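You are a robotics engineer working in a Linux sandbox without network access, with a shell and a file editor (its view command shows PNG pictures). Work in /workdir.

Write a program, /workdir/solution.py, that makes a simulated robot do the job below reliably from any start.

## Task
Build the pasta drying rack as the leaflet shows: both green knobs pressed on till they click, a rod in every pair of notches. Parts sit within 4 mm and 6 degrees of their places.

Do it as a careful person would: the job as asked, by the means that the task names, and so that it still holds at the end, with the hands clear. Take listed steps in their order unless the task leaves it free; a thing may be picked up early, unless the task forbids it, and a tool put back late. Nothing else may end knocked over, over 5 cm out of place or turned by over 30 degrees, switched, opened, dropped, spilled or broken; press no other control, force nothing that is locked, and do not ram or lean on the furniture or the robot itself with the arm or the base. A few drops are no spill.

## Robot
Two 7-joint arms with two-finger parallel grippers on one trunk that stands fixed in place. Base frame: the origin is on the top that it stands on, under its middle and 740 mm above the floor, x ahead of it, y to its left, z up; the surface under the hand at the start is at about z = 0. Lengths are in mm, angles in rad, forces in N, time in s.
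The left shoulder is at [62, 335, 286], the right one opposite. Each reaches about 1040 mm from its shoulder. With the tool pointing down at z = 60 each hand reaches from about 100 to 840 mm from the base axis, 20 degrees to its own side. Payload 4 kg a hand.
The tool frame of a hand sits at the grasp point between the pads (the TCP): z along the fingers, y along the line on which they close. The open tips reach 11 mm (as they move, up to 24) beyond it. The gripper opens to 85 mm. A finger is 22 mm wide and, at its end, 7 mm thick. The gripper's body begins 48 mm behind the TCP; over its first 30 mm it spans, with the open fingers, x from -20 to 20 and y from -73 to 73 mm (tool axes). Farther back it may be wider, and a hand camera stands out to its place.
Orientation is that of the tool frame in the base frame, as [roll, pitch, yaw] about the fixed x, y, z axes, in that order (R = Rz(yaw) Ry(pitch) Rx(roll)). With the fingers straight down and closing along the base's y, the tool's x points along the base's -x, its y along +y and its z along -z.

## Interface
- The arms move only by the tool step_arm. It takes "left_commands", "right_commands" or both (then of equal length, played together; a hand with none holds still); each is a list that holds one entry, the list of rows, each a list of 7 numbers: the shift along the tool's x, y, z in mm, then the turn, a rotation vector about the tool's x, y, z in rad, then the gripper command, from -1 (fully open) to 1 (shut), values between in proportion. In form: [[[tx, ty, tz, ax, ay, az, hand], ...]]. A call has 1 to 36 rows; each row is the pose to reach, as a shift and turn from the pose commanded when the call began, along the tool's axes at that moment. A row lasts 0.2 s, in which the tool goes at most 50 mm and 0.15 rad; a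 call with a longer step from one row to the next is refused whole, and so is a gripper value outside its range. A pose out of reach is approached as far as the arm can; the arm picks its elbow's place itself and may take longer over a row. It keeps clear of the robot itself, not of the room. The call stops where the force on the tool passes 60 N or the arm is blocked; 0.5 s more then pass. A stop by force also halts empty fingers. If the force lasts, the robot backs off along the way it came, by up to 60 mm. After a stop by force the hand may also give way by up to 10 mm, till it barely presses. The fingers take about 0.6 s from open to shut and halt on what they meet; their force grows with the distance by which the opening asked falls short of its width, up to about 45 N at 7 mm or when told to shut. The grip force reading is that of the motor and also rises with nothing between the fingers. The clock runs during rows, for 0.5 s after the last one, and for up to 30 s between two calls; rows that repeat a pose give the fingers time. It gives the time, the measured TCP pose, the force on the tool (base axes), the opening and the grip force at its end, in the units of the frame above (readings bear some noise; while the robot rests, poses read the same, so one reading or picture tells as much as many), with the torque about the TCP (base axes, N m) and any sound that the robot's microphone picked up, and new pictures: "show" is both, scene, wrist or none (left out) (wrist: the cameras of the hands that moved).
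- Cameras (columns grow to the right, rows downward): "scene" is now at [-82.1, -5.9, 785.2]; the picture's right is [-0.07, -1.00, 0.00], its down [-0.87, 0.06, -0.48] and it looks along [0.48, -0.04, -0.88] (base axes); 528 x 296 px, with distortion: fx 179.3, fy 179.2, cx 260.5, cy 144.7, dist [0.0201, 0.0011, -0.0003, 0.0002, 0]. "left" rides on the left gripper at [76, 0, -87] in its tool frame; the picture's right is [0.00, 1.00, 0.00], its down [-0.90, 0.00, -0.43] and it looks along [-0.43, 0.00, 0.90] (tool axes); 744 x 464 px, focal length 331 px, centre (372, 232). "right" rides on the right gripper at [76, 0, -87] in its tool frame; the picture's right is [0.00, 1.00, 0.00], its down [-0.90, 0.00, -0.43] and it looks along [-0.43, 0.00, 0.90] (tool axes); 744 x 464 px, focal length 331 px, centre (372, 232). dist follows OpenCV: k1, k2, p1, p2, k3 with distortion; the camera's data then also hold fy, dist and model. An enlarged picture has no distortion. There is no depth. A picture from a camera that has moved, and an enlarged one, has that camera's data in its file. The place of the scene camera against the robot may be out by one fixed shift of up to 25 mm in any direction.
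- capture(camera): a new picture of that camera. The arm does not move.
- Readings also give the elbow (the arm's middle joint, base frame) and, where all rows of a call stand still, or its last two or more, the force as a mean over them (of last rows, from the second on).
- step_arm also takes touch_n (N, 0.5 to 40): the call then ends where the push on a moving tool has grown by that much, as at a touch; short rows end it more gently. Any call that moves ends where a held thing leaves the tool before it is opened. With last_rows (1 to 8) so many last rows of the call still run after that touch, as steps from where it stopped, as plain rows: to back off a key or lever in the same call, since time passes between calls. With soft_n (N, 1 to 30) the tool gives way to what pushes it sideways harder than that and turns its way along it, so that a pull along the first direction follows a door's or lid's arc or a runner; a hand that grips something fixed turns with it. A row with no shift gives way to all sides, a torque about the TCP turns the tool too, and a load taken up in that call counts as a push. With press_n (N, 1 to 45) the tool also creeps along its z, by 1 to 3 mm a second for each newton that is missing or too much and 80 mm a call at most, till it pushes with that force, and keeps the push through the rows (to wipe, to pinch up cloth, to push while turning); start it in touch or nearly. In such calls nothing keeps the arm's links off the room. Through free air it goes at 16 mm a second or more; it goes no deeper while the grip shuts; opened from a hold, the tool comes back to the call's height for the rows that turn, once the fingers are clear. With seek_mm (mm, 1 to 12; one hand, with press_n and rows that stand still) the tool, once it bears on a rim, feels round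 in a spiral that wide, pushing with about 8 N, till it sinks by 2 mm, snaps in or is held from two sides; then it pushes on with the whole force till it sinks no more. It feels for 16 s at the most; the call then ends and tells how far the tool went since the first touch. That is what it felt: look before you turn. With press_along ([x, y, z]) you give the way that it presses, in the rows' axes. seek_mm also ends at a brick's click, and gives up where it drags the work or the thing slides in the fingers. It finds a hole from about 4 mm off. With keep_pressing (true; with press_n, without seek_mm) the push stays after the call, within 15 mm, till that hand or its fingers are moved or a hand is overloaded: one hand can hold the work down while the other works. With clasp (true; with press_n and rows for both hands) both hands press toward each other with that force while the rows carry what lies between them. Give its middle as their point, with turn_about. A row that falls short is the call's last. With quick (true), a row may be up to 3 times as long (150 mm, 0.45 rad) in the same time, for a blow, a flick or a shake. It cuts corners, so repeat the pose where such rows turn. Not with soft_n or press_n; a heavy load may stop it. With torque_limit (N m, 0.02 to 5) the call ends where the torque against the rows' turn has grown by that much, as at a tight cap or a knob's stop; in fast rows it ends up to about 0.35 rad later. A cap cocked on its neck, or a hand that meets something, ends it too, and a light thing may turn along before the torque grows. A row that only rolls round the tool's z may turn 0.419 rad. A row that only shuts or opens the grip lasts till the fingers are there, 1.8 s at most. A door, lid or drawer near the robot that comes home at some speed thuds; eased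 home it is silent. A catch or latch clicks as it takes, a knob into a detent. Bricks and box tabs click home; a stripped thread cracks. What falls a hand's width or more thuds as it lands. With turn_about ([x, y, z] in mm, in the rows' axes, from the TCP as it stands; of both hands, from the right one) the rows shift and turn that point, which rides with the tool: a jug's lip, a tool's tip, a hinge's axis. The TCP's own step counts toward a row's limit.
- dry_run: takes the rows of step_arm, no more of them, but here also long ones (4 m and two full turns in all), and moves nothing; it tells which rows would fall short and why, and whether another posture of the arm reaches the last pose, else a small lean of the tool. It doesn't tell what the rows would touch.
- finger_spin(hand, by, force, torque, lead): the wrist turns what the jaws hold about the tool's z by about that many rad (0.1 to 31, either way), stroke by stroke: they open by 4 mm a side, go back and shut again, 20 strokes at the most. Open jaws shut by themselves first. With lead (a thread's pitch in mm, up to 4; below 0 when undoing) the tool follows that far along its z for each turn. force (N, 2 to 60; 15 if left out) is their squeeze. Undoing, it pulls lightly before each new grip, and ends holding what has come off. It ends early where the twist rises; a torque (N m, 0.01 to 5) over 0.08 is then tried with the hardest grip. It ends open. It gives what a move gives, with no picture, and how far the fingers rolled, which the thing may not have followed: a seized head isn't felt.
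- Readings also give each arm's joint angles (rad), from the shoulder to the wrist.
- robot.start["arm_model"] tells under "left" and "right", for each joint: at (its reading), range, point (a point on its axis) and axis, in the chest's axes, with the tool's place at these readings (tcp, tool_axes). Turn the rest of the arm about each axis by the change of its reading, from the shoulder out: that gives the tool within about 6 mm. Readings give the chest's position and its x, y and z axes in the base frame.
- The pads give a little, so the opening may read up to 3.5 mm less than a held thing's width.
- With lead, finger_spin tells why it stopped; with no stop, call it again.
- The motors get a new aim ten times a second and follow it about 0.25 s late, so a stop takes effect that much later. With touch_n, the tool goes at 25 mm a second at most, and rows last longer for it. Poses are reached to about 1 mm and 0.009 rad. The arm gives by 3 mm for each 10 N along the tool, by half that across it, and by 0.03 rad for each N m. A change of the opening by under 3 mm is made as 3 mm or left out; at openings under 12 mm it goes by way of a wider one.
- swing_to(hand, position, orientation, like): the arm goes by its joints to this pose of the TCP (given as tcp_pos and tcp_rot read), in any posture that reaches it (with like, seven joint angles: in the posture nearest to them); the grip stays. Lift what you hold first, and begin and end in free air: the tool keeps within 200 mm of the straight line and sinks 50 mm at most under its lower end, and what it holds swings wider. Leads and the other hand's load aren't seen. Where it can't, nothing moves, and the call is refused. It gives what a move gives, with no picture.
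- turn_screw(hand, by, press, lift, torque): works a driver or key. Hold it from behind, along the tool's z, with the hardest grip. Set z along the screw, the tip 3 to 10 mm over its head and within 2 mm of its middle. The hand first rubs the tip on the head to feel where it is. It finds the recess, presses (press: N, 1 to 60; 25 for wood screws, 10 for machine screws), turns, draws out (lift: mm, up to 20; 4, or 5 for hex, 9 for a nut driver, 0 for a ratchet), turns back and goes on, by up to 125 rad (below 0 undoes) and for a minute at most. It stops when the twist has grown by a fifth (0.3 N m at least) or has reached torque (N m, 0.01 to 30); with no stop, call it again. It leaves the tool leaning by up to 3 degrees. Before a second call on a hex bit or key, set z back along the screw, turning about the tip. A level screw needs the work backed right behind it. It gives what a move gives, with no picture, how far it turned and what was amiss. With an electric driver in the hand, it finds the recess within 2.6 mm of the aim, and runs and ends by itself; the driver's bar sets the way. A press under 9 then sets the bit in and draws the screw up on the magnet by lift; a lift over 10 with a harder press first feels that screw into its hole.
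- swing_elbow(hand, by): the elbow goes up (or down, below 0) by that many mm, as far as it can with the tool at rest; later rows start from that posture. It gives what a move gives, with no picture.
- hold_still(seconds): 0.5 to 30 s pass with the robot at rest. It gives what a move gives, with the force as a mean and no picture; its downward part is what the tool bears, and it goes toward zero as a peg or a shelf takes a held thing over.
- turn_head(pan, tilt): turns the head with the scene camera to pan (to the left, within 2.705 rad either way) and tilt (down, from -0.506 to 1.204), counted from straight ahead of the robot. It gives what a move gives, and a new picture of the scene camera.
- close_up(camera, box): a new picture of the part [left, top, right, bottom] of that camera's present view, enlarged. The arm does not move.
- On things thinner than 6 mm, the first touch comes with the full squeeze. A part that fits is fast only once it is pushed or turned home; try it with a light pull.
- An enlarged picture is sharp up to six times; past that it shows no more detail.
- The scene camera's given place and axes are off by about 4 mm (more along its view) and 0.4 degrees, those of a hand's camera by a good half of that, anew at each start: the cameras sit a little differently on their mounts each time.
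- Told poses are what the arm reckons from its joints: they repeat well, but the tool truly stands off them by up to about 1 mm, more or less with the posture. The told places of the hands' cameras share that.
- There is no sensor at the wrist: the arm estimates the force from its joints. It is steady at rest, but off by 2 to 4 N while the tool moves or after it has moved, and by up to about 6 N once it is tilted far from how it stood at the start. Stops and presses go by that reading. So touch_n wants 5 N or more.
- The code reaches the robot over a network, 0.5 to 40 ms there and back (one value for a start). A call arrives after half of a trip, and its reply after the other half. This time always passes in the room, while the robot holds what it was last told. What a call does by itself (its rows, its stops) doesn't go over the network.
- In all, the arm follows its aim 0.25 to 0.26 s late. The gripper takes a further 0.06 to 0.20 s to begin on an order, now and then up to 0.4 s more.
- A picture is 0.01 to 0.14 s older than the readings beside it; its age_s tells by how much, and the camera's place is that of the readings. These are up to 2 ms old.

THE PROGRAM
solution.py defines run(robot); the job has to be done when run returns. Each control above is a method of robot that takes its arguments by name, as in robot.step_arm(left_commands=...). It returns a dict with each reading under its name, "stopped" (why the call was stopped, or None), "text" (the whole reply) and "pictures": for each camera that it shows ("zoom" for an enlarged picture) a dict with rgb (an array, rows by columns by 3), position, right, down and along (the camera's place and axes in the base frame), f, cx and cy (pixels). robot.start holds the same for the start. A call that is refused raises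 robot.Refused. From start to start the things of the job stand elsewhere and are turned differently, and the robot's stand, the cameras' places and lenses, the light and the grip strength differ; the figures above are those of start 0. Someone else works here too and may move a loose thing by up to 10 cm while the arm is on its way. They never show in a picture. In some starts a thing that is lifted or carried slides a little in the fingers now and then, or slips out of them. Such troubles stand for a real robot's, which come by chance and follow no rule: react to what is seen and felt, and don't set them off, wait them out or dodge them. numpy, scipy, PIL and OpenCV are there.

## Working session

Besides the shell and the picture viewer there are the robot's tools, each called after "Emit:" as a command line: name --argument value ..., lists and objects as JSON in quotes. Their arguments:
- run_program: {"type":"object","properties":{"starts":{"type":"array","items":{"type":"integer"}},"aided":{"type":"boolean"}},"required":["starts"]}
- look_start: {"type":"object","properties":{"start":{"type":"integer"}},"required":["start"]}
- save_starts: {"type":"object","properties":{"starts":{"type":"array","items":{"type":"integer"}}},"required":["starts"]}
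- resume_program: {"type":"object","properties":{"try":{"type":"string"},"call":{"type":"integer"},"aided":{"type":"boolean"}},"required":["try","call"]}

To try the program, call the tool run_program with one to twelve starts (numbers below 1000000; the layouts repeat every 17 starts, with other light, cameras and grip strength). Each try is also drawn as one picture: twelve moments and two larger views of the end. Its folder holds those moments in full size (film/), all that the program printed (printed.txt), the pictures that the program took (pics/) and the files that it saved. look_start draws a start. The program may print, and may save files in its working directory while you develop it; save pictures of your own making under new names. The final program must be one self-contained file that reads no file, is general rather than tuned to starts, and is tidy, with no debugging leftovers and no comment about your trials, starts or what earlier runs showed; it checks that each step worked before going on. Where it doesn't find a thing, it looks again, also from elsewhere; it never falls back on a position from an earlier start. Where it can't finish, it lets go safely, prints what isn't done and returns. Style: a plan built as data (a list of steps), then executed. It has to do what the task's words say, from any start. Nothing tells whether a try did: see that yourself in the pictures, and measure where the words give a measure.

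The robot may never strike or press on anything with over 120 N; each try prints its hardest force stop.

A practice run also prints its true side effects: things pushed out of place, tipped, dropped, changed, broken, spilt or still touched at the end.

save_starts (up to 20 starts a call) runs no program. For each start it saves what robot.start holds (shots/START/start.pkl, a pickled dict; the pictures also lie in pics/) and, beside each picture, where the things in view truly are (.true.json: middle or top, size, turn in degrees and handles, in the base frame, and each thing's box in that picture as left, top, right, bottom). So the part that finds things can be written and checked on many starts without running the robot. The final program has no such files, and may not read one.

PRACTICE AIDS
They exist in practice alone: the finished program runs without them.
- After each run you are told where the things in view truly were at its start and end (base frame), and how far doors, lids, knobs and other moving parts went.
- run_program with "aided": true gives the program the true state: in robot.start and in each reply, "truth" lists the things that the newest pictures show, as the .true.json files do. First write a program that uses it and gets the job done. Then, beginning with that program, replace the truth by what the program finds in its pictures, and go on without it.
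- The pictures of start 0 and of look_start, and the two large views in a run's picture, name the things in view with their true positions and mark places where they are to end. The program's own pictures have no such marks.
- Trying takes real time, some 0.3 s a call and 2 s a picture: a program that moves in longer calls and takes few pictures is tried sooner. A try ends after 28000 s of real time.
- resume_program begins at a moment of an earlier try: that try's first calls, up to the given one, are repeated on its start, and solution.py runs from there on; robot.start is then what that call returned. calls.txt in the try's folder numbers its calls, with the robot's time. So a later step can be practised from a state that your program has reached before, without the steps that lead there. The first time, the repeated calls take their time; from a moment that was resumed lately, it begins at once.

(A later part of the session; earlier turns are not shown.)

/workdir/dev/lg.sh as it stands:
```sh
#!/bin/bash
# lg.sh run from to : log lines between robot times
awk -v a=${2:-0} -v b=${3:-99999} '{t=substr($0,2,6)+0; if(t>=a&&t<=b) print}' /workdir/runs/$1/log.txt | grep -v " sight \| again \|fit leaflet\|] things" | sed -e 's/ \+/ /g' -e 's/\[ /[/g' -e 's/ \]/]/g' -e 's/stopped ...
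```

```bash
cd /workdir && bash dev/lg.sh 023_start78 0 2000 250 | grep -v "fit inspect\|fit mate" | cut -c1-250 | sed -n 1,200p
```

```text
[17.9] route right [[249.0, -130.0, 380.0], [367.0, -314.0, 410.0], [400.0, -330.0, 380.0]]
[53.5] fit base [268.7 -72.8 0.] rpy[0. 0. 179.] sup 0.87 fill 0.71 found 6079 miss 1072 len 5462 
[134.0] TROUBLE Trouble("the base isn't where it was") ['tune_cameras:1745']
[235.6] route left [[276.0, -85.0, 190.0], [290.0, -112.0, 190.0], [130.0, 670.0, 400.0]]
[266.5] cameras [[-1.0, -2.3, 1.5, 0.1, -1.0, 2.7], [-0.1, -0.8, -4.6, 2.8, 2.3, -1.2]] [268.2 -72.5 -0.] rpy[0. 0. 179.1] [np.float64(0.86), np.float64(0.27), np.float64(0.38), np.float64(0.86), np.float64(0.9), np.float64(0.82), np.float64(0.86), n
[266.5] STEP post 1 cpu 103
[266.5] choice left cost 0.4 thing [405. 327. 133.] grasp (0, 190) lean 0.0 tool [405.3 326.5 213.7] rpy[180. 0.1 -90.9] setdown False q [0.01 0.21 0. 1.58 0. 1.35 1.58]
[286.7] fit examine post [406.2 325.6 7.3] rpy[0.2 -0.1 -1.1] sup 0.99 fill 0.78 found 687 miss 103 len 450 #5 moved [1.1 -1. -1.4] rpy[0.1 -0.2 -0.2] 
[293.7] fit held post (1) [406. 325. 6.8] rpy[-0.2 0.2 89.3] sup 0.92 fill 0.92 found 275 miss 64 len 243 #6 moved [-0.2 -1.5 -0.7] rpy[-0.4 0. 0.2]  grip [0.5 -1.5 205.7] rpy[179.6 -0. 179.8]
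[295.4] route left [[406.0, 325.0, 275.0], [295.0, 260.0, 372.0], [357.0, -99.0, 303.0]]
[303.4] fit held post (1) [357.5 -97.1 98.8] rpy[0. -0.4 179.] sup 0.99 fill 0.93 found 495 miss 27 len 424 #7 moved [0.7 0.2 0.8] rpy[0.1 -0.4 -0.2]  grip [-0.2 -1.3 205.] rpy[179.7 0.3 180.]
[306.6] fit held post (1) [372.1 -73.2 67.1] rpy[0.1 -0.4 178.9] sup 0.98 fill 0.95 found 517 miss 31 len 449 #8 moved [-0. 0. 0.] rpy[0. 0. -0.1]  grip [-0.1 -1.3 204.9] rpy[179.7 0.3 -179.9]
[312.2] insert post 1 short 0.7 rel [-0.5 -0.1 0.7] rpy[0. -0.2 -0.1] F [-1.9 -1.1 9.3]
[316.9] STEP post 2 cpu 108
[316.9] choice left cost 0.1 thing [402. 261. 129.] grasp (0, 190) lean 0.0 tool [402.3 260.7 209.3] rpy[-179.9 0. 89.3] setdown False q [0.17 0.22 0. 1.58 -0. 1.34 -1.73]
[316.9] route left [[375.0, -74.0, 307.0], [404.0, 57.0, 346.0], [452.0, 260.0, 314.0]]
[324.6] fit examine post [402.1 252.4 7.6] rpy[-0.1 0.1 -1.9] sup 0.94 fill 0.50 found 738 miss 99 len 499 #11 moved [0.1 -8.2 3.2] rpy[-0. 0.1 -1.3] 
[332.0] fit held post (1) [402.3 253.2 5.9] rpy[0.3 0.6 -91.6] sup 0.96 fill 0.92 found 297 miss 19 len 220 #12 moved [0.7 2. -1.8] rpy[0.6 0.4 -0.1]  grip [-0.8 2. 207.9] rpy[-179.4 -0.4 -179.9]
[337.8] fit held post (1) [148.8 -96.3 97.9] rpy[0. -0.8 179.2] sup 1.00 fill 0.96 found 478 miss 15 len 396 #13 moved [0.7 -0.3 1.7] rpy[-0.1 -0.7 -0.2]  grip [-1.5 1.7 206.1] rpy[-179.5 0.3 -179.7]
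[340.3] fit held post (1) [164.2 -70.8 66.1] rpy[-0.1 -0.3 179.1] sup 1.00 fill 0.94 found 508 miss 14 len 425 #14 moved [-0.1 -0.1 -0.] rpy[-0. 0. -0.1]  grip [-1.3 1.6 206.1] rpy[-179.5 0.3 -179.6]
[347.8] insert post 2 short 0.7 rel [0.1 0.4 0.7] rpy[-0.1 -0.1 0.] F [-2.2 -1.1 7.2]
[352.6] STEP arm 1 cpu 111
[352.6] choice right cost 0.6 thing [247. 237. 20.] grasp (57, 13) lean 0 tool [244.3 179.9 35.] rpy[-180. -0.4 87.6] setdown False q [1.13 0.73 -0. 1.34 -0. 1.07 0.4]
[371.2] fit examine arm [245.7 238.6 9.7] rpy[0. -0.3 87.9] sup 0.94 fill 0.75 found 1389 miss 85 len 728 #17 moved [1.5 1.1 2.8] rpy[0. 0.1 0.3] 
[378.6] fit held arm (1) [245.1 238.5 9.6] rpy[0. 0.3 -92.4] sup 0.99 fill 1.00 found 385 miss 8 len 196 #18 moved [0.6 0. -0.1] rpy[-0. 0. -0.1]  grip [56.2 0. 30.2] rpy[180. -0. -179.9]
[380.4] route right [[244.0, 182.0, 102.0], [293.0, -97.0, 389.0], [338.0, -131.0, 334.0]]
[386.0] fit held arm (1) [338. -75.3 303.8] rpy[-0.3 -0.4 -90.7] sup 0.99 fill 0.87 found 674 miss 13 len 380 #19 moved [0.3 -0.1 -0.6] rpy[-0.2 -0.4 0.]  grip [55.8 -0.1 30.9] rpy[179.8 0.4 -179.9]
[388.8] fit held arm (1) [405.3 -75.8 281.3] rpy[-0.1 0.2 -90.7] sup 0.95 fill 0.98 found 641 miss 21 len 370 #20 moved [0.1 -0.1 -0.2] rpy[-0.2 -0.1 0.]  grip [55.8 -0.2 31.1] rpy[179.6 0.4 -179.9]
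[395.7] insert arm 1 short 0.3 rel [-0.6 0.6 0.3] rpy[-0.1 0.5 0.2] F [-1.7 -1. 5.]
[400.6] STEP arm 2 cpu 117
[400.6] choice right cost 7.3 thing [159. 323. 20.] grasp (92, 13) lean 0.35 tool [141.8 226.8 35.9] rpy[-180. -20. 79.6] setdown False q [1.31 0.51 -0. 1.87 -0.06 0.41 0.13]
[400.6] route right [[374.0, -132.0, 336.0], [260.0, 128.0, 290.0], [185.0, 182.0, 135.0]]
[408.3] fit examine arm [157.9 324.6 9.] rpy[0. -0.1 80.] sup 0.99 fill 0.77 found 1336 miss 51 len 716 #23 moved [1.2 1.9 2.1] rpy[0. -0.1 0.4] 
[415.4] fit held arm (1) [157.6 324.3 8.9] rpy[-0.2 -0.1 -100.2] sup 0.99 fill 0.99 found 430 miss 26 len 207 #24 moved [0.8 0.5 -0.5] rpy[-0.1 -0.5 -0.5]  grip [81. 0.5 61.2] rpy[-179.9 20.5 -179.5]
[417.2] route right [[141.0, 228.0, 100.0], [230.0, 121.0, 248.0], [127.0, -168.0, 332.0]]
[423.0] fit held arm (1) [128.8 -71. 303.1] rpy[-0.2 0.5 -91.] sup 0.99 fill 0.37 found 502 miss 6 len 239 #25 moved [-0.1 -0.1 0.5] rpy[0.1 0.3 0.1]  grip [81.3 0.4 60.8] rpy[-179.9 20.2 -179.6]
[425.4] fit held arm (1) [195.7 -71.6 279.4] rpy[-0.1 -0.3 -90.8] sup 1.00 fill 0.46 found 486 miss 12 len 240 #26 moved [0. 0. -0.3] rpy[-0. -0.3 -0.]  grip [81.1 0.4 61.] rpy[-179.9 20.5 -179.5]
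[432.6] insert arm 2 short 0.2 rel [-1.1 0.7 0.2] rpy[-0. 0.9 0.] F [-1.7 -1.8 6.6]
[437.3] STEP tie bar cpu 121
[437.3] choice right cost 0.3 thing [304. 236. 15.] grasp (-30, 6) lean 0.0 tool [305.1 265.4 35.6] rpy[-180. -0.6 87.5] setdown False q [1.1 0.99 -0. 0.8 -0. 1.35 0.42]
[445.1] fit examine bar [303. 236.6 8.2] rpy[0. -0. 88.] sup 0.99 fill 0.88 found 1021 miss 12 len 814 #29 moved [0.9 0.7 -0.4] rpy[-0. 0.6 0.5] 
[452.0] fit held bar (1) [303. 236.2 8.3] rpy[0.1 -0. -91.9] sup 1.00 fill 0.99 found 258 miss 1 len 227 #30 moved [0.9 -0.2 -0.2] rpy[-0. -0.1 -0.2]  grip [-30.4 -0.2 26.7] rpy[180. 0.1 -179.8]
[453.8] route right [[304.0, 267.0, 97.0], [412.0, -45.0, 396.0], [428.0, -103.0, 330.0]]
[455.6] reply right [378.2 175.4 214.] rpy[179.8 -0.1 110.4] w 0.0 F [-0.3 0. -0.9] ['heard: thud', 'stopped in row 5 (right hand): the held thing left the tool; the commanded pose is now the measured one']
[455.6] TROUBLE Trouble('the part has slipped out') ['carry_out:2124', 'insert:2044', 'sight:2020', 'travel:1376']
[548.4] STEP tie bar cpu 148
[548.4] choice left cost 5.6 thing [363. 179. 17.] grasp (0, np.float64(5.226537311247242)) lean 0.75 tool [362.1 190. 34.] rpy[180. -42.6 -85.9] setdown True q [-0.9 0.75 -0.69 2.12 -0.46 0.65 2.21]
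[581.8] fit examine bar [356.9 176.1 18.] rpy[90. -0.1 94.4] sup 0.93 fill 0.81 found 945 miss 77 len 848 #44 moved [-2.5 1.3 -0.2] rpy[-0. 0.3 -0.3] 
[588.6] fit held bar (1) [368.1 174.5 17.] rpy[-90. 0.7 94.6] sup 1.00 fill 0.97 found 209 miss 0 len 209 #45 moved [-3.2 1.5 0.3] rpy[-0. 0.1 0.6]  grip [-2.7 -5.7 23.7] rpy[90. 42.4 -179.9]
[590.2] route left [[363.0, 187.0, 97.0], [318.0, 342.0, 226.0], [347.0, 446.0, 194.0]]
[597.4] fit held bar (1) [333.4 460.1 181.7] rpy[40. -89.8 20.] sup 1.00 fill 1.00 found 314 miss 0 len 314 #46 moved [0.7 -0.8 -0.4] rpy[-0. 0.1 -0.]  grip [-2.7 -6.1 22.6] rpy[90.1 42.4 -179.8]
[597.4] setdown [333. 460.2 120.] rpy[60. -90. 0.]
[603.3] STEP tie bar cpu 151
[603.3] choice right cost 9.9 thing [330. 455. 120.] grasp (57.75000000000001, np.float64(9.063752126622816)) lean -0.6 tool [318.8 435.7 71.3] rpy[180. -55.6 60.] setdown True q [1.28 0.81 -0. 1.8 -0.44 -0.47 0.27]
[603.3] route left [[385.0, 424.0, 170.0], [379.0, 564.0, 352.0], [130.0, 670.0, 400.0]]
[611.1] route right [[132.0, -670.0, 400.0], [556.0, -239.0, 425.0], [319.0, 336.0, 131.0]]
[625.3] fit examine bar [331.1 461.9 120.] rpy[177.4 -89.9 -112.8] sup 1.00 fill 0.96 found 753 miss 16 len 594 #47 moved [0. 2.5 -0.5] rpy[4.6 -0.1 -0.] 
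[632.0] fit held bar (1) [331.5 461.4 115.9] rpy[-165.7 89.6 79.1] sup 0.98 fill 0.95 found 170 miss 6 len 157 #48 moved [4. 0. 0.6] rpy[0. 0.2 -0.2]  grip [52.9 0. -2.4] rpy[179.9 -34.6 -179.8]
[634.4] route right [[319.0, 437.0, 134.0], [361.0, 220.0, 317.0], [226.0, -549.0, 210.0], [145.0, -595.0, 88.0]]
[639.8] reply right [460.9 82.6 267.4] rpy[170.7 -41.5 51.] w 0.0 F [-1.2 -0.1 0.3] ['heard: thud', 'stopped in row 5 (right hand): the held thing left the tool; the commanded pose is now the measured one']
[639.8] TROUBLE Trouble('the part has slipped out') ['carry_out:2122', 'set_down:2085', 'travel:1376']
[725.4] STEP tie bar cpu 187
[725.4] choice left cost 3.0 thing [566. 278. 4.] grasp (-30, 6) lean 0.0 tool [538.6 264.9 25.] rpy[-180. 0. -155.] setdown False q [0.22 0.65 0. 1.53 0. 0.96 2.49]
[725.4] route left [[400.0, 90.0, 371.0], [481.0, 174.0, 285.0], [560.0, 220.0, 130.0]]
[762.4] fit examine bar [563.1 276.2 0.4] rpy[0. 0. 25.] sup 0.98 fill 0.97 found 1033 miss 37 len 833 #62 moved [-3.1 -0.1 2.] rpy[0. 0.1 -0.] 
[770.0] fit held bar (1) [563.1 276.8 -0.7] rpy[-0. 0.3 25.2] sup 0.99 fill 0.98 found 269 miss 3 len 240 #63 moved [-0.3 -0.2 -1.2] rpy[0. 0.3 -0.1]  grip [-30.8 -0.2 27.6] rpy[-180. -0.3 -179.9]
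[771.6] route left [[535.0, 264.0, 89.0], [382.0, 137.0, 327.0], [427.0, -103.0, 330.0]]
[777.2] fit held bar (1) [457.6 -102.6 301.2] rpy[-0.1 0.4 -0.5] sup 0.99 fill 0.71 found 487 miss 6 len 422 #64 moved [0. 0.1 -0.7] rpy[0. 0.3 0.]  grip [-30.8 -0.1 28.3] rpy[-180. -0.6 -179.9]
[780.4] fit held bar (1) [269. -43.6 283.3] rpy[0. -0. -0.7] sup 0.97 fill 0.86 found 478 miss 24 len 423 #65 moved [-0. 0. 0.] rpy[-0. -0.1 0.]  grip [-30.8 -0.1 28.3] rpy[180. -0.5 -179.9]
[787.2] insert tie bar short -1.7 rel [-0.7 -0.2 -1.7] rpy[-0. 0.2 -0.1] F [-1.5 -2.1 5.5]
[792.0] STEP knob 1 cpu 189
[792.0] choice right cost 3.1 thing [330. 37. 12.] grasp (0, 20) lean -0.35 tool [329.5 41. 31.5] rpy[-180. 20.1 102.6] setdown False q [1.21 0.72 0. 1.47 0.2 1.26 0.49]
[799.8] route right [[132.0, -670.0, 401.0], [273.0, 65.0, 360.0], [273.0, 65.0, 130.0]]
[811.7] fit examine knob [330. 36.6 -0.5] rpy[-0. -0. 2.4] sup 0.98 fill 0.59 found 359 miss 10 len 368 #69 moved [-0.4 -0.1 0.1] rpy[-0. -0. 4.8] 
[818.3] fit held knob (1) [329.8 36. -0.] rpy[-0.2 0.4 -72.6] sup 0.92 fill 0.65 found 128 miss 14 len 142 #70 moved [0.3 -0.2 0.5] rpy[-0.3 0.5 -0.1]  grip [6.7 -0.2 31.6] rpy[179.6 -20.6 -179.9]
[819.6] route right [[328.0, 42.0, 67.0], [269.0, 62.0, 345.0], [428.0, -76.0, 340.0]]
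[825.5] fit held knob (1) [432.3 -75.9 309.3] rpy[-0.2 3.5 -0.7] sup 0.99 fill 0.48 found 144 miss 2 len 145 #71 moved [-0.6 -0. 0.2] rpy[-0.1 3.2 -0.]  grip [7.3 -0.3 31.2] rpy[179.5 -23.8 -179.8]
[827.7] fit held knob (1) [373.2 -75. 299.9] rpy[0.5 0.8 -0.6] sup 0.99 fill 0.58 found 149 miss 3 len 153 #72 moved [-0.1 0.1 -0.1] rpy[0.3 0.7 0.1]  grip [7.4 -0.1 31.2] rpy[179.9 -24.5 -180.]
[831.3] reply right [368. -73.5 293.8] rpy[179.8 24.3 179.2] w 24.8 F [-1.3 -1.7 0.5] ["touch
[831.3] insert knob 1 short 2.0 rel [0.1 0.9 2.] rpy[0.1 0.2 0.2] F [-1.3 -1.7 0.5]
[833.4] reply right [368. -73.1 291.8] rpy[179.5 24.9 179.] w 24.8 F [-3.1 -2.8 17.8] ['heard: snap']
[839.8] STEP knob 2 cpu 192
[839.8] choice left cost 9.5 thing [454. 94. 13.] grasp (0, 0) lean 0 tool [450.2 99.5 32.8] rpy[171.1 14.8 92.3] setdown True q [0.32 0.44 -0. 1.96 -0.36 0.53 -1.66]
[856.7] fit examine knob [441.6 93.4 10.] rpy[0. 81.4 3.5] sup 0.96 fill 0.60 found 361 miss 20 len 380 #75 moved [1.1 0. 0.6] rpy[1.1 0. -0.2] 
[861.2] reply left [450.8 100.6 36.2] rpy[171.3 14.7 91.3] w 38.8 F [-4. -0.9 0.2] ["touch
[864.5] fit held knob (1) [443.1 91.7 7.8] rpy[-78.6 -14.8 -88.8] sup 0.98 fill 0.37 found 107 miss 2 len 109 #76 moved [1.3 3.1 0.3] rpy[2.5 0.1 -0.1]  grip [-1.1 -12.7 29.] rpy[92.5 0.1 -179.9]
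[865.6] route left [[450.0, 101.0, 71.0], [442.0, 341.0, 171.0], [401.0, 458.0, 100.0]]
[870.9] fit held knob (1) [399.7 468.6 67.2] rpy[-80.3 0.1 -179.8] sup 0.98 fill 0.83 found 107 miss 3 len 110 #77 moved [0.6 0.9 -0.] rpy[1.1 0.1 -0.2]  grip [-1.7 -12.7 29.9] rpy[93.6 0.3 -179.8]
[870.9] setdown [400. 467.9 9.8] rpy[-81.4 0. 180.]
[874.0] reply left [401.9 458.1 38.3] rpy[174.9 -0.7 0.] w 26.0 F [-2.1 -0.4 1.6] ["touch
[876.8] STEP knob 2 cpu 194
[876.8] choice right cost 4.6 thing [400. 455. 12.] grasp (-2.6, 18) lean -0.61 tool [400. 438.2 26.7] rpy[-180. -46.4 90.] setdown True q [0.87 1.03 -0. 1.2 -1.15 0.53 1.61]
[881.1] route right [[128.0, -669.0, 402.0], [458.0, 228.0, 315.0], [450.0, 362.0, 99.0]]
[893.4] fit examine knob [399.4 471.1 9.7] rpy[-81.3 -0. 177.9] sup 0.96 fill 0.87 found 360 miss 25 len 385 #78 moved [0.6 -0.4 -3.2] rpy[0. 2.1 -0.3] 
[900.3] fit held knob (1) [398.3 470.2 10.9] rpy[-8.9 79. -98.9] sup 0.99 fill 0.73 found 138 miss 3 len 141 #79 moved [-0.7 -0.9 1.3] rpy[-2. -2.7 -1.3]  grip [9.2 -0.9 30.9] rpy[177.1 -32.2 -178.5]
[901.5] route right [[396.0, 441.0, 61.0], [364.0, 419.0, 128.0], [326.0, 482.0, 91.0]]
[910.8] fit held knob (1) [331.4 491. 58.1] rpy[0.4 -2.6 59.9] sup 0.98 fill 0.63 found 139 miss 2 len 141 #80 moved [1.4 0. -0.4] rpy[0.2 -2.6 -0.]  grip [8.2 -1. 32.] rpy[177.4 -29.7 -178.6]
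[910.8] setdown [330. 490. 0.] rpy[0. 0. 60.]
[914.0] reply right [326.8 482.6 32.2] rpy[177.6 30.1 -120.1] w 24.5 F [-1.4 -0.4 0.9] ["touch
[916.6] STEP knob 2 cpu 197
[916.6] choice left cost 1.8 thing [330. 490. 13.] grasp (0, 20) lean 0.0 tool [330. 490. 30.3] rpy[180. 0. -60.] setdown False q [-0.54 0.37 0. 2.03 -0. 0.74 1.58]
[916.6] route right [[314.0, 454.0, 84.0], [405.0, 215.0, 399.0], [130.0, -670.0, 400.0]]
[937.4] fit examine knob [333.1 488.6 -0.4] rpy[0. -0. 61.8] sup 0.95 fill 0.70 found 329 miss 23 len 351 #81 moved [0.3 -3.4 -0.4] rpy[0. -0. 1.8] 
[944.2] fit held knob (1) [332.7 488.3 -0.8] rpy[-0.5 0.3 121.8] sup 0.97 fill 0.75 found 125 miss 5 len 130 #82 moved [-0.4 -0.2 -0.8] rpy[-0.7 0.5 0.]  grip [0.2 -0.2 30.1] rpy[179.3 -0.5 180.]
[945.4] route left [[332.0, 488.0, 64.0], [365.0, 252.0, 277.0], [222.0, -72.0, 339.0]]
[952.2] fit held knob (1) [221.6 -71.8 307.9] rpy[-0. 1. -1.] sup 0.99 fill 0.54 found 132 miss 2 len 134 #83 moved [0.1 -0. -0.5] rpy[0.2 0.8 0.]  grip [0.1 -0.2 30.6] rpy[179.5 -1.3 180.]
[954.2] fit held knob (1) [161.7 -70.5 299.2] rpy[0.2 0.1 -0.8] sup 0.99 fill 0.54 found 164 miss 2 len 166 #84 moved [-0. -0. 0.1] rpy[-0. -0.1 -0.]  grip [0.1 -0.2 30.5] rpy[179.4 -1.2 180.]
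[959.6] reply left [161.6 -71.1 290.8] rpy[179.3 1.3 179.] w 24.8 F [-0.5 -1.5 0.8] ["touch
[959.6] insert knob 2 short -0.5 rel [-0.1 0.5 -0.5] rpy[0.1 -0.1 -0.1] F [-0.5 -1.5 0.8]
[961.8] reply left [161.6 -72.7 289.4] rpy[179.6 1.5 179.1] w 24.8 F [-0.9 -0.7 17.8] ['heard: snap']
[967.4] STEP rod 1 cpu 199
[967.4] choice right cost 5.5 thing [373. -405. 20.] grasp (-50, 0) lean 0.0 tool [367.9 -455. 33.1] rpy[180. -0.7 -96.1] setdown False q [-0.42 0.22 0. 2.27 0.02 0.65 -1.27]
[984.2] fit examine rod [376. -390.9 23.5] rpy[0. 1.2 83.6] sup 0.93 fill 1.00 found 639 miss 51 len 690 #87 moved [14.6 -1.3 3.5] rpy[0. 0.6 -0.3] 
[991.2] fit held rod (1) [375.5 -391. 28.7] rpy[-0. -0.5 83.6] sup 0.99 fill 1.00 found 165 miss 2 len 167 #88 moved [-0.7 -0.4 5.] rpy[0. -1.7 -0.1]  grip [-48.8 -0.4 7.9] rpy[-180. 1.7 -179.9]
[993.2] route right [[371.0, -440.0, 123.0], [436.0, -282.0, 345.0], [411.0, -33.0, 319.0]]
[1003.9] fit held rod (1) [458.6 -33.8 305.1] rpy[0.1 3.9 -0.7] sup 0.99 fill 1.00 found 338 miss 4 len 342 #89 moved [-0.1 0.2 -5.1] rpy[-0. 3.8 0.1]  grip [-48.9 -0.2 13.] rpy[180. -2.1 -179.9]
[1007.4] fit held rod (1) [269.3 -31.7 282.9] rpy[-0. 0.8 -0.6] sup 0.99 fill 1.00 found 348 miss 2 len 349 #90 moved [-0.1 0. -1.7] rpy[0. 0.8 0.]  grip [-48.7 -0.2 14.7] rpy[180. -2.9 -180.]
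[1011.0] insert rod 1 short 3.0 rel [-0.3 0.4 3.] rpy[0. -0.4 0.2] F [-2. 0.1 1.5]
[1015.7] STEP rod 2 cpu 203
[1015.7] choice right cost 5.8 thing [336. -388. 27.] grasp (-50, 0) lean 0.0 tool [341.8 -338.2 39.7] rpy[180. -0.9 83.4] setdown False q [-0.07 0.29 0. 2.12 -0.02 0.73 1.54]
[1015.7] route right [[215.0, -32.0, 344.0], [266.0, -242.0, 346.0], [391.0, -346.0, 145.0]]
[1025.0] fit examine rod [335.8 -386. 26.7] rpy[-0. -0.1 83.7] sup 1.00 fill 1.00 found 761 miss 2 len 763 #94 moved [1.5 0.4 0.1] rpy[0. 0.8 0.3] 
[1037.3] fit held rod (1) [336.1 -386.5 28.8] rpy[-0. -0.5 83.7] sup 0.98 fill 1.00 found 166 miss 5 len 171 #95 moved [-1. -0.4 2.1] rpy[0. -0.4 -0.2]  grip [-48.8 -0.4 10.7] rpy[-180. 0.4 -179.8]
[1039.3] route right [[331.0, -436.0, 124.0], [274.0, -321.0, 351.0], [127.0, -112.0, 321.0]]
[1045.1] fit held rod (1) [77.8 -111.3 308.3] rpy[-0.1 0.5 179.6] sup 0.99 fill 1.00 found 348 miss 2 len 350 #96 moved [-0.1 0.2 -1.8] rpy[0. 0.3 0.1]  grip [-48.8 -0.2 12.5] rpy[180. 0.1 -180.]
[1045.1] route right [[127.0, -112.0, 321.0], [222.0, -108.0, 377.0], [317.0, -113.0, 298.0]]
[1049.6] fit held rod (1) [266.6 -112.4 281.6] rpy[-0.2 2.3 179.3] sup 0.99 fill 1.00 found 357 miss 2 len 358 #97 moved [-0.2 0. -3.8] rpy[-0. 2. 0.]  grip [-48.6 -0.2 16.2] rpy[180. -2. -180.]
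[1054.2] insert rod 2 short 2.6 rel [-0.2 0.3 2.6] rpy[0. 0.3 0.1] F [-2.4 0.6 1.1]
[1058.6] STEP rod 3 cpu 207
[1058.6] choice left cost 6.8 thing [256. -379. 28.] grasp (-50, 0) lean 0.0 tool [261.4 -329.3 40.5] rpy[180. -0.2 83.6] setdown False q [1.34 1.03 -0. 0.68 0. 1.43 -2.8]
[1064.9] route left [[131.0, 669.0, 400.0], [371.0, -159.0, 398.0], [212.0, -324.0, 146.0]]
[1079.8] fit examine rod [256.1 -376.6 26.1] rpy[-0. 0.3 83.5] sup 0.93 fill 0.83 found 736 miss 62 len 797 #101 moved [2.3 0.1 -2.] rpy[0. 0.5 -0.1] 
[1087.3] fit held rod (1) [253.9 -376.5 27.6] rpy[-0.2 -0.2 -96.4] sup 1.00 fill 0.99 found 175 miss 0 len 175 #102 moved [0. 0.1 1.4] rpy[-0. -0. 0.1]  grip [-50.1 0.1 11.4] rpy[180. 0. 179.9]
[1089.3] route left [[259.0, -326.0, 124.0], [270.0, -237.0, 363.0], [354.0, -139.0, 412.0], [410.0, -0.0, 322.0]]
[1102.0] fit held rod (1) [459.4 -0.8 309.7] rpy[0.1 0.2 -1.] sup 0.98 fill 0.94 found 348 miss 7 len 354 #103 moved [-0. -0.2 -0.5] rpy[-0. -0.2 -0.2]  grip [-50.1 -0.1 11.8] rpy[180. 0.2 -179.9]
[1104.9] fit held rod (1) [269.3 3.5 284.4] rpy[-0.2 1. -0.8] sup 0.99 fill 0.96 found 355 miss 2 len 357 #104 moved [0. 0.1 -0.9] rpy[-0. 0.5 0.]  grip [-50.1 -0.1 12.8] rpy[180. -0.3 -179.9]
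[1108.5] insert rod 3 short 2.7 rel [-1.2 0.4 2.7] rpy[-0.1 0.2 -0.4] F [-2. 0. 1.2]
[1112.8] STEP rod 4 cpu 212
[1112.8] choice right cost 4.6 thing [296. -384. 27.] grasp (-50, 0) lean 0.0 tool [304.2 -334.6 38.9] rpy[-165.7 -0.1 83.7] setdown False q [-0.04 0.23 0. 2.22 -0.02 0.94 1.52]
[1128.9] fit examine rod [295.8 -381.5 26.5] rpy[-0. 0.1 83.9] sup 0.99 fill 0.96 found 755 miss 11 len 766 #108 moved [2.5 0.1 -0.4] rpy[-0. 0.2 0.1] 
[1135.5] fit held rod (1) [295.1 -381.9 28.2] rpy[-14.4 -0.1 -96.2] sup 1.00 fill 1.00 found 163 miss 0 len 163 #109 moved [0.8 -0.2 1.5] rpy[0. -0.2 -0.2]  grip [-50.4 -0.2 10.8] rpy[-180. 0.2 -179.8]
[1138.2] route right [[305.0, -331.0, 123.0], [414.0, -353.0, 220.0], [178.0, -101.0, 459.0], [127.0, -147.0, 321.0]]
[1146.9] fit held rod (1) [76.7 -145.3 309.3] rpy[-0.3 0.3 179.2] sup 0.98 fill 1.00 found 328 miss 9 len 337 #110 moved [-0.1 0.1 -0.4] rpy[0. -0. 0.2]  grip [-50.3 -0.1 11.2] rpy[180. 0.3 -180.]
[1150.1] fit held rod (1) [266.3 -148.6 281.] rpy[0.2 1.8 179.2] sup 0.99 fill 1.00 found 338 miss 2 len 341 #111 moved [-0.1 0. -3.] rpy[0. 1.7 0.]  grip [-50.2 -0.1 14.3] rpy[-180. -1.4 180.]
[1153.6] insert rod 4 short 2.3 rel [0.2 0.4 2.3] rpy[-0.1 0.1 0.2] F [-0.6 -0.1 3.]
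[1157.9] STEP rod 5 cpu 216
[1157.9] choice left cost 6.9 thing [215. -373. 23.] grasp (-50, 0) lean 0.0 tool [220.5 -323. 35.3] rpy[-180. 0.6 84.] setdown False q [1.26 1.09 -0. 0.57 -0. 1.47 -2.72]
[1162.8] route left [[132.0, 670.0, 400.0], [374.0, -100.0, 431.0], [270.0, -327.0, 140.0]]
[1176.0] fit examine rod [215.7 -372.1 26.8] rpy[0. 0.1 83.7] sup 0.97 fill 0.98 found 743 miss 27 len 770 #115 moved [0.7 -0.4 3.3] rpy[0. -0.5 -0.3] 
[1182.8] fit held rod (1) [213.6 -371.8 27.6] rpy[-0.3 -0.3 -96.3] sup 1.00 fill 1.00 found 178 miss 0 len 178 #116 moved [0.1 -0. 0.2] rpy[-0. -0. -0.]  grip [-50.1 -0. 12.7] rpy[180. 0. -180.]
[1184.7] route left [[219.0, -322.0, 124.0], [318.0, -291.0, 425.0], [410.0, 35.0, 323.0]]
[1202.1] fit held rod (19) [450. 33.6 313.2] rpy[-0.5 3.7 0.1] sup 0.53 fill 0.47 found 187 miss 175 len 362 #117 moved [-10.4 0.5 2.4] rpy[0. 3.7 1.2]  grip [-39.8 0.5 10.2] rpy[-180. -3.7 178.9]
[1202.1] TROUBLE Trouble("the rod isn't seen in the fingers") ['carry_out:2124', 'insert:2044', 'sight:2023', 'measure_grip:1998']
[1214.3] reply left [552.4 312. 175.9] rpy[180. 0.1 -57.2] w 0.0 F [-1.3 -1.3 0.] ['stopped in row 18 (left hand): the held thing left the tool; the commanded pose is now the measured one']
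[1274.9] STEP rod 3 cpu 235
[1293.0] setdown [435. 455. 13.1] rpy[0. 0. 180.]
[1293.0] TROUBLE Trouble('the part has slipped out') ['carry_out:2113', 'put_away:2100', 'set_down:2090']
[1448.7] STEP rod 3 cpu 279
[1448.7] choice right cost 5.2 thing [254. -458. 28.] grasp (-50, 0) lean 0.0 tool [304.5 -462.2 35.6] rpy[179.9 5.2 -4.8] setdown False q [-0.59 0.31 0. 2.12 0.06 0.79 0.46]
[1486.0] fit examine rod [254.4 -457.3 28.1] rpy[0.1 -6.1 175.5] sup 0.88 fill 0.95 found 668 miss 93 len 761 #157 moved [-0.5 -0.7 0.2] rpy[0. -0.9 0.3] 
[1491.7] reply right [306.7 -462.6 50.8] rpy[179.6 5.7 -4.4] w 24.0 F [-1.2 -1.2 1.6] ["touch
[1491.7] TROUBLE Trouble('the fingers met something') ['carry_out:2117', 'seize:1961']
[1650.6] STEP rod 3 cpu 323
[1650.6] choice right cost 6.7 thing [254. -457. 28.] grasp (-50, 0) lean 0 tool [305.1 -466.1 42.4] rpy[-165.7 5.3 -4.9] setdown False q [-0.61 0.31 0. 2.1 -0.21 0.96 0.65]
[1687.9] fit examine rod [254.9 -456.8 30.7] rpy[-0. -6.5 175.4] sup 0.91 fill 0.90 found 701 miss 70 len 770 #184 moved [-0.6 -0.1 2.9] rpy[0. -1.2 0.3] 
[1693.3] reply right [306.9 -469.8 53.8] rpy[-165.7 6.4 -4.7] w 24.5 F [-3.5 -2.5 2.3] ["touch
[1693.3] TROUBLE Trouble('the fingers met something') ['carry_out:2117', 'seize:1961']
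[1693.3] END cpu 324.15870578
```

View /workdir/runs/023_start78/film.png

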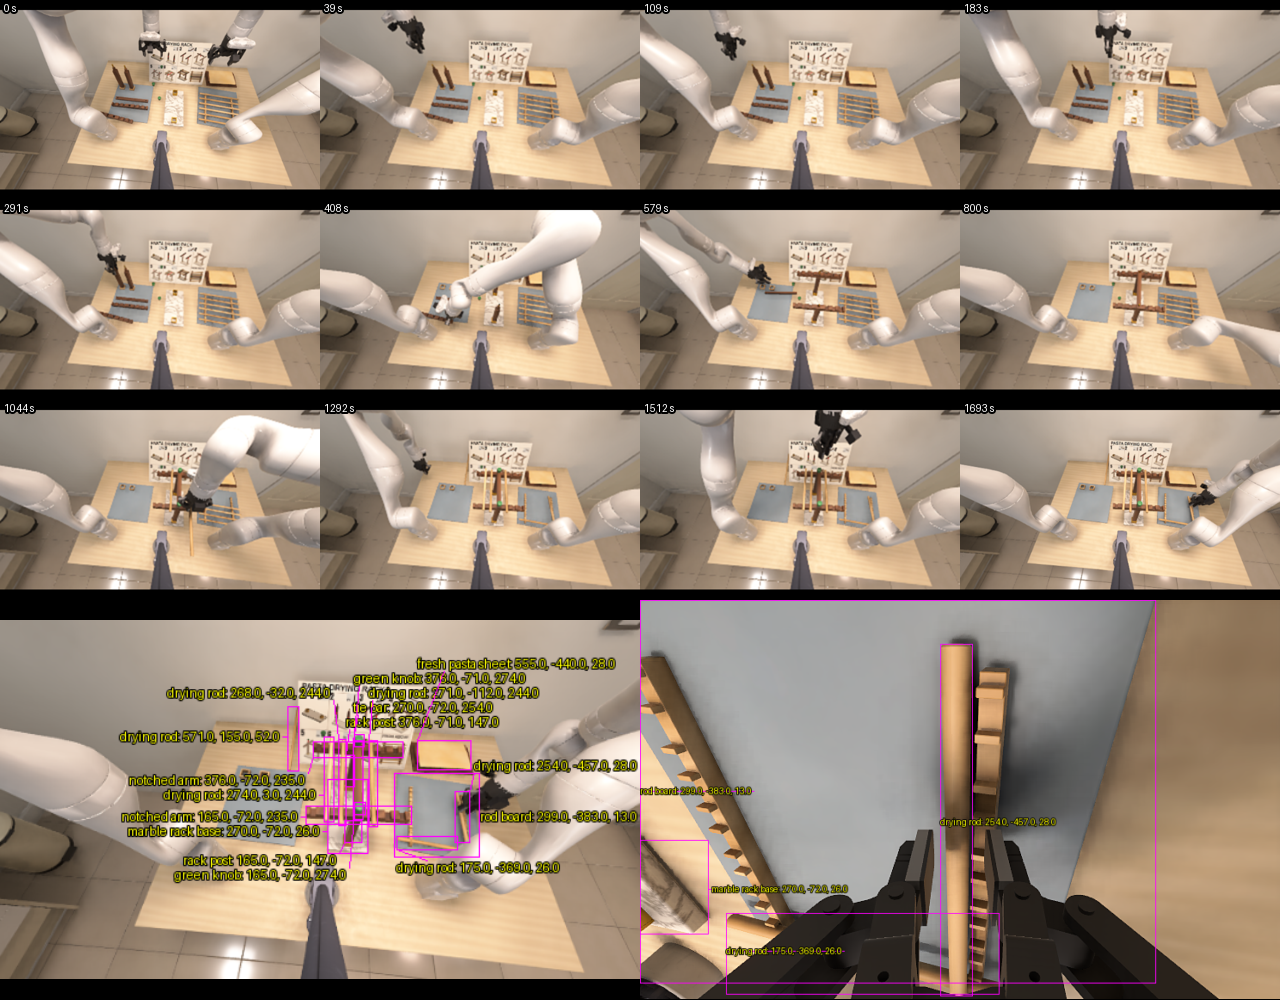

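```bash
cd /workdir && cat dev/picsat.py dev/mont.py; awk '{t=substr($0,2,6)+0; if(t>=1150&&t<=1295) print}' runs/023_start78/log.txt | cut -c1-260 | sed 's/ \+/ /g' | head -70; grep -n "" runs/023_start78/calls.txt | awk -F'[ \t]+' '1' | sed -n '1,3p'
```

```text
import sys,glob,os,json,cv2,numpy as np
def pics_between(run,t0,t1):
    """files of the non-zoom captures between robot times"""
    d=f'/workdir/runs/{run}'; calls=[l.split() for l in open(d+'/calls.txt')]
    caps=[float(c[1]) for c in calls if c[3]=='capture']
    fs=[f for f in sorted(glob.glob(d+'/pics/*.png'),key=lambda f:int(os.path.basename(f).split('_')[0])) if f.endswith(('left.png','right.png')) and not os.path.basename(f).startswith('000')]
    assert len(fs)>=len(caps)-1,(len(fs),len(caps))
    return [f for f,t in zip(fs,caps) if t0<=t<=t1]
if __name__=='__main__':
    fs=pics_between(sys.argv[1],float(sys.argv[2]),float(sys.argv[3])); print([os.path.basename(f) for f in fs])
    ims=[cv2.resize(cv2.imread(f),(496,309)) for f in fs][:16]; ims+=[ims[0]*0]*(-len(ims)%4)
    cv2.imwrite('/tmp/m.png',np.vstack([np.hstack(ims[i:i+4]) for i in range(0,len(ims),4)]))
import cv2,numpy as np,sys
def mont(files,out,cols=3,scale=1.0):
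    ims=[cv2.imread(f) if isinstance(f,str) else f for f in files]
    h=max(i.shape[0] for i in ims); w=max(i.shape[1] for i in ims)
    rows=(len(ims)+cols-1)//cols
    W=np.zeros((h*rows,w*cols,3),np.uint8)
    for k,i in enumerate(ims): W[h*(k//cols):h*(k//cols)+i.shape[0],w*(k%cols):w*(k%cols)+i.shape[1]]=i
    if scale!=1: W=cv2.resize(W,None,fx=scale,fy=scale,interpolation=cv2.INTER_AREA)
    cv2.imwrite(out,W)
if __name__=='__main__':
    mont(sys.argv[4:],sys.argv[1],int(sys.argv[2]),float(sys.argv[3]))
[1150.1] fit held rod (1) [ 266.3 -148.6 281. ] rpy[ 0.2 1.8 179.2] sup 0.99 fill 1.00 found 338 miss 2 len 341 #111 moved [-0.1 0. -3. ] rpy[0. 1.7 0. ] spread [0.06 0.04 0.56] grip [-50.2 -0.1 14.3] rpy[-180. -1.4 180. ]
[1150.1] fit mate arm [374.2 -74.1 223. ] rpy[ -0.1 -0. -90.7] sup 0.95 fill 0.87 found 1182 miss 74 len 584 #112 moved [-1.4 0.9 0.4] rpy[-0.5 0.1 0.2] spread [0.03 0.04 0.1 ]
[1150.1] fit mate arm [163.7 -70.7 223.2] rpy[ -0.2 0.1 -90.7] sup 0.98 fill 0.90 found 1283 miss 84 len 656 #113 moved [-1.2 1. 0.7] rpy[-0.5 0.2 0.2] spread [0.03 0.04 0.08]
[1153.6] insert rod 4 short 2.3 rel [0.2 0.4 2.3] rpy[-0.1 0.1 0.2] F [-0.6 -0.1 3. ]
[1157.9] fit inspect rod 4 [ 268. -147.2 245.3] rpy[ -0. -0.6 179.2] sup 0.99 fill 0.80 found 429 miss 3 len 432 #114 moved [ 0.2 -0.2 0.2] rpy[-0. -0.6 0.1] spread [0.31 0.06 1.12]
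[1157.9] STEP rod 5 cpu 216
[1157.9] choice left cost 6.9 thing [ 215. -373. 23.] grasp (-50, 0) lean 0.0 tool [ 220.5 -323. 35.3] rpy[-180. 0.6 84. ] setdown False q [ 1.26 1.09 -0. 0.57 -0. 1.47 -2.72]
[1162.8] route left [[132.0, 670.0, 400.0], [374.0, -100.0, 431.0], [270.0, -327.0, 140.0]]
[1176.0] fit examine rod [ 215.7 -372.1 26.8] rpy[ 0. 0.1 83.7] sup 0.97 fill 0.98 found 743 miss 27 len 770 #115 moved [ 0.7 -0.4 3.3] rpy[ 0. -0.5 -0.3] spread [0.12 0.05 0.26]
[1182.8] fit held rod (1) [ 213.6 -371.8 27.6] rpy[ -0.3 -0.3 -96.3] sup 1.00 fill 1.00 found 178 miss 0 len 178 #116 moved [ 0.1 -0. 0.2] rpy[-0. -0. -0.] spread [0.06 0.05 0.66] grip [-50.1 -0. 12.7] rpy[ 180. 0. -180.]
[1184.7] route left [[219.0, -322.0, 124.0], [318.0, -291.0, 425.0], [410.0, 35.0, 323.0]]
[1202.1] fit held rod (19) [450. 33.6 313.2] rpy[-0.5 3.7 0.1] sup 0.53 fill 0.47 found 187 miss 175 len 362 #117 moved [-10.4 0.5 2.4] rpy[0. 3.7 1.2] spread [2.98 0.11 1.09] grip [-39.8 0.5 10.2] rpy[-180. -3.7 178.9]
[1202.1] TROUBLE Trouble("the rod isn't seen in the fingers") ['carry_out:2124', 'insert:2044', 'sight:2023', 'measure_grip:1998']
[1214.3] reply left [552.4 312. 175.9] rpy[180. 0.1 -57.2] w 0.0 F [-1.3 -1.3 0. ] ['stopped in row 18 (left hand): the held thing left the tool; the commanded pose is now the measured one']
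[1274.9] fit base again [269.7 -70.3 0. ] rpy[ 0. -0. -179.6] sup 0.81 fill 0.63 found 4128 miss 1266 len 4371 
[1274.9] fit leaflet [484.1 -78.1 1.9] rpy[ 61.4 0.2 -90. ] sup 0.62 fill 0.85 found 3643 miss 2353 len 5745 
[1274.9] fit inspect post 1 [374.4 -66.7 22.1] rpy[ 0. 0. -177.] sup 0.77 fill 0.75 found 610 miss 319 len 650 #118 moved [ 0.3 -2.8 0.1] rpy[0. 0. 2.5] spread [0.15 0.49 1.24]
[1274.9] fit inspect post 2 [166.4 -70.6 21.6] rpy[ -0.2 0.8 -179.1] sup 0.76 fill 0.65 found 716 miss 369 len 683 #119 moved [-1.7 -0.5 -0.4] rpy[-0.2 0.8 0.4] spread [0.14 0.07 0.68]
[1274.9] fit inspect arm 1 [375.6 -69.7 222.5] rpy[ 0.7 0.2 -89.5] sup 0.82 fill 0.82 found 2555 miss 626 len 1326 #120 moved [3.2 1.3 0.4] rpy[0.7 0.2 0. ] spread [0.06 0.05 0.09]
[1274.9] fit inspect arm 2 [163.8 -70.9 223. ] rpy[ -1.7 0.1 -88.4] sup 0.95 fill 0.79 found 2708 miss 212 len 1353 #121 moved [-0.8 0.7 1.3] rpy[-1.7 0.1 1.2] spread [0.07 0.08 0.12]
[1274.9] fit inspect tie bar [269.3 -70.3 249.5] rpy[ -1.3 -0. -179.6] sup 0.82 fill 0.69 found 2158 miss 441 len 1962 #122 moved [-0.5 1.2 1.6] rpy[-1.3 -0. -1. ] spread [0.13 0.04 0.12]
[1274.9] fit inspect knob 1 [375.3 -69.3 260.4] rpy[ -0. -0.1 -179.7] sup 0.85 fill 0.84 found 260 miss 47 len 307 #123 moved [-1. 2.8 -0.2] rpy[-0. -0.1 -0.1] spread [0.11 0.08 0.1 ]
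[1274.9] fit inspect knob 2 [164.3 -70.7 260. ] rpy[ 0. -0.1 -179.7] sup 0.82 fill 1.00 found 109 miss 23 len 132 #124 moved [-1.2 -1. -0.2] rpy[ 0. -0.1 -0.2] spread [0.24 0.14 0.61]
[1274.9] fit inspect rod 1 [266.8 -30.4 244.9] rpy[ -0.1 0.1 -179.9] sup 0.88 fill 0.94 found 1594 miss 213 len 1807 #125 moved [ 2.4 -0. 0. ] rpy[-0.1 0.1 -0.2] spread [0.23 0.03 0.1 ]
[1274.9] fit inspect rod 2 [ 270.7 -110.5 244.9] rpy[ 0. 0. -179.7] sup 0.95 fill 0.99 found 1894 miss 101 len 1995 #126 moved [0. 0.1 0.3] rpy[ 0. 0. -0.1] spread [0.17 0.03 0.09]
[1274.9] fit inspect rod 3 [273.1 4.1 245.5] rpy[ -0. -0.4 -179.6] sup 0.50 fill 0.51 found 901 miss 802 len 1703 #127 moved [-4.5 0.5 0.6] rpy[-0. -0.4 0.1] spread [0.29 0.07 0.48]
[1274.9] fit inspect rod 4 [ 290. -146.6 245.7] rpy[ -0. 0.9 -179.9] sup 0.22 fill 0.05 found 386 miss 1462 len 1848 #128 moved [-18.7 1.3 1.1] rpy[-0. 0.9 -0.2] spread [0.4 0.14 0.3 ]
[1274.9] fit inspect rod 5 [248.8 41.1 245.9] rpy[ 0. -1.6 178.3] sup 0.21 fill 0.00 found 304 miss 1128 len 1432 #129 moved [19.2 -1.6 0.9] rpy[ 0. -1.6 -2.1] spread [0.51 0.18 0.49]
[1274.9] fit inspect rod 6 [ 300.7 -180.7 244.4] rpy[ -0. -0.4 -179.8] sup 0.14 fill 0.07 found 271 miss 1424 len 1695 #130 moved [-28.8 0.5 -0.1] rpy[-0. -0.4 -0.1] spread [1.03 0.27 0.49]
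[1274.9] sight rod [ 253.9 -458. 27.3] rpy[ -0. -5.3 175.2] sup 0.75 fill 0.85 found 1638 miss 515 len 2152 merit 1.25
[1274.9] sight rod [ 175.3 -370.3 26.9] rpy[ 0. -0.2 83.8] sup 0.69 fill 0.99 found 1348 miss 618 len 1967 merit 1.19
[1274.9] sight rod [575.3 132. 11.5] rpy[ -0. 0.9 165.6] sup 0.60 fill 0.75 found 712 miss 453 len 1165 merit 1.10
[1274.9] things [('wall', [1095, 0, 750]), ('holder', [402, 252, 17]), ('holder', [406, 327, 17]), ('leaflet', [558, -79, 135]), ('base', [270, -70, 26]), ('rod', [460, 33, 311]), ('post', [374, -67, 147]), ('post', [165, -71, 146]), ('arm', [375, -70, 236]), 
[1274.9] STEP rod 3 cpu 235
[1293.0] setdown [435. 455. 13.1] rpy[ 0. 0. 180.]
[1293.0] TROUBLE Trouble('the part has slipped out') ['carry_out:2113', 'put_away:2100', 'set_down:2090']
1:1 4.8 s step_arm
2:2 7.3 s step_arm
3:3 11.0 s step_arm
```

```bash
cd /workdir && python3 dev/picsat.py 023_start78 1150 1240; awk '$2>1150 && $2<1216' runs/023_start78/calls.txt | tr '\n' ';'; ls runs/023_start78/film
```

```text
['774_right.png', '784_right.png', '790_left.png', '793_left.png', '799_left.png', '805_left.png', '816_right.png', '819_right.png', '822_right.png']
723 1150.1 s hold_still;724 1150.1 s capture;725 1150.1 s close_up;726 1150.1 s close_up;727 1151.5 s step_arm;728 1152.6 s step_arm;729 1153.6 s step_arm;730 1154.9 s step_arm;731 1156.2 s step_arm;732 1156.9 s step_arm;733 1157.9 s hold_still;734 1157.9 s capture;735 1162.8 s step_arm;736 1170.3 s step_arm;737 1173.0 s step_arm;738 1174.0 s hold_still;739 1174.0 s capture;740 1175.0 s step_arm;741 1176.0 s hold_still;742 1176.0 s capture;743 1177.0 s step_arm;744 1178.1 s step_arm;745 1180.3 s step_arm;746 1181.8 s step_arm;747 1182.8 s hold_still;748 1182.8 s capture;749 1184.7 s step_arm;750 1187.4 s step_arm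;751 1192.4 s step_arm;752 1201.1 s swing_to;753 1202.1 s hold_still;754 1202.1 s capture;755 1202.2 s close_up;756 1202.2 s close_up;757 1207.0 s hold_still;758 1209.9 s step_arm;759 1214.3 s step_arm;760 1215.3 s hold_still;00_0s.png
01_39s.png
02_109s.png
03_183s.png
04_291s.png
05_408s.png
06_579s.png
07_800s.png
08_1044s.png
09_1292s.png
10_1512s.png
11_1693s.png
```

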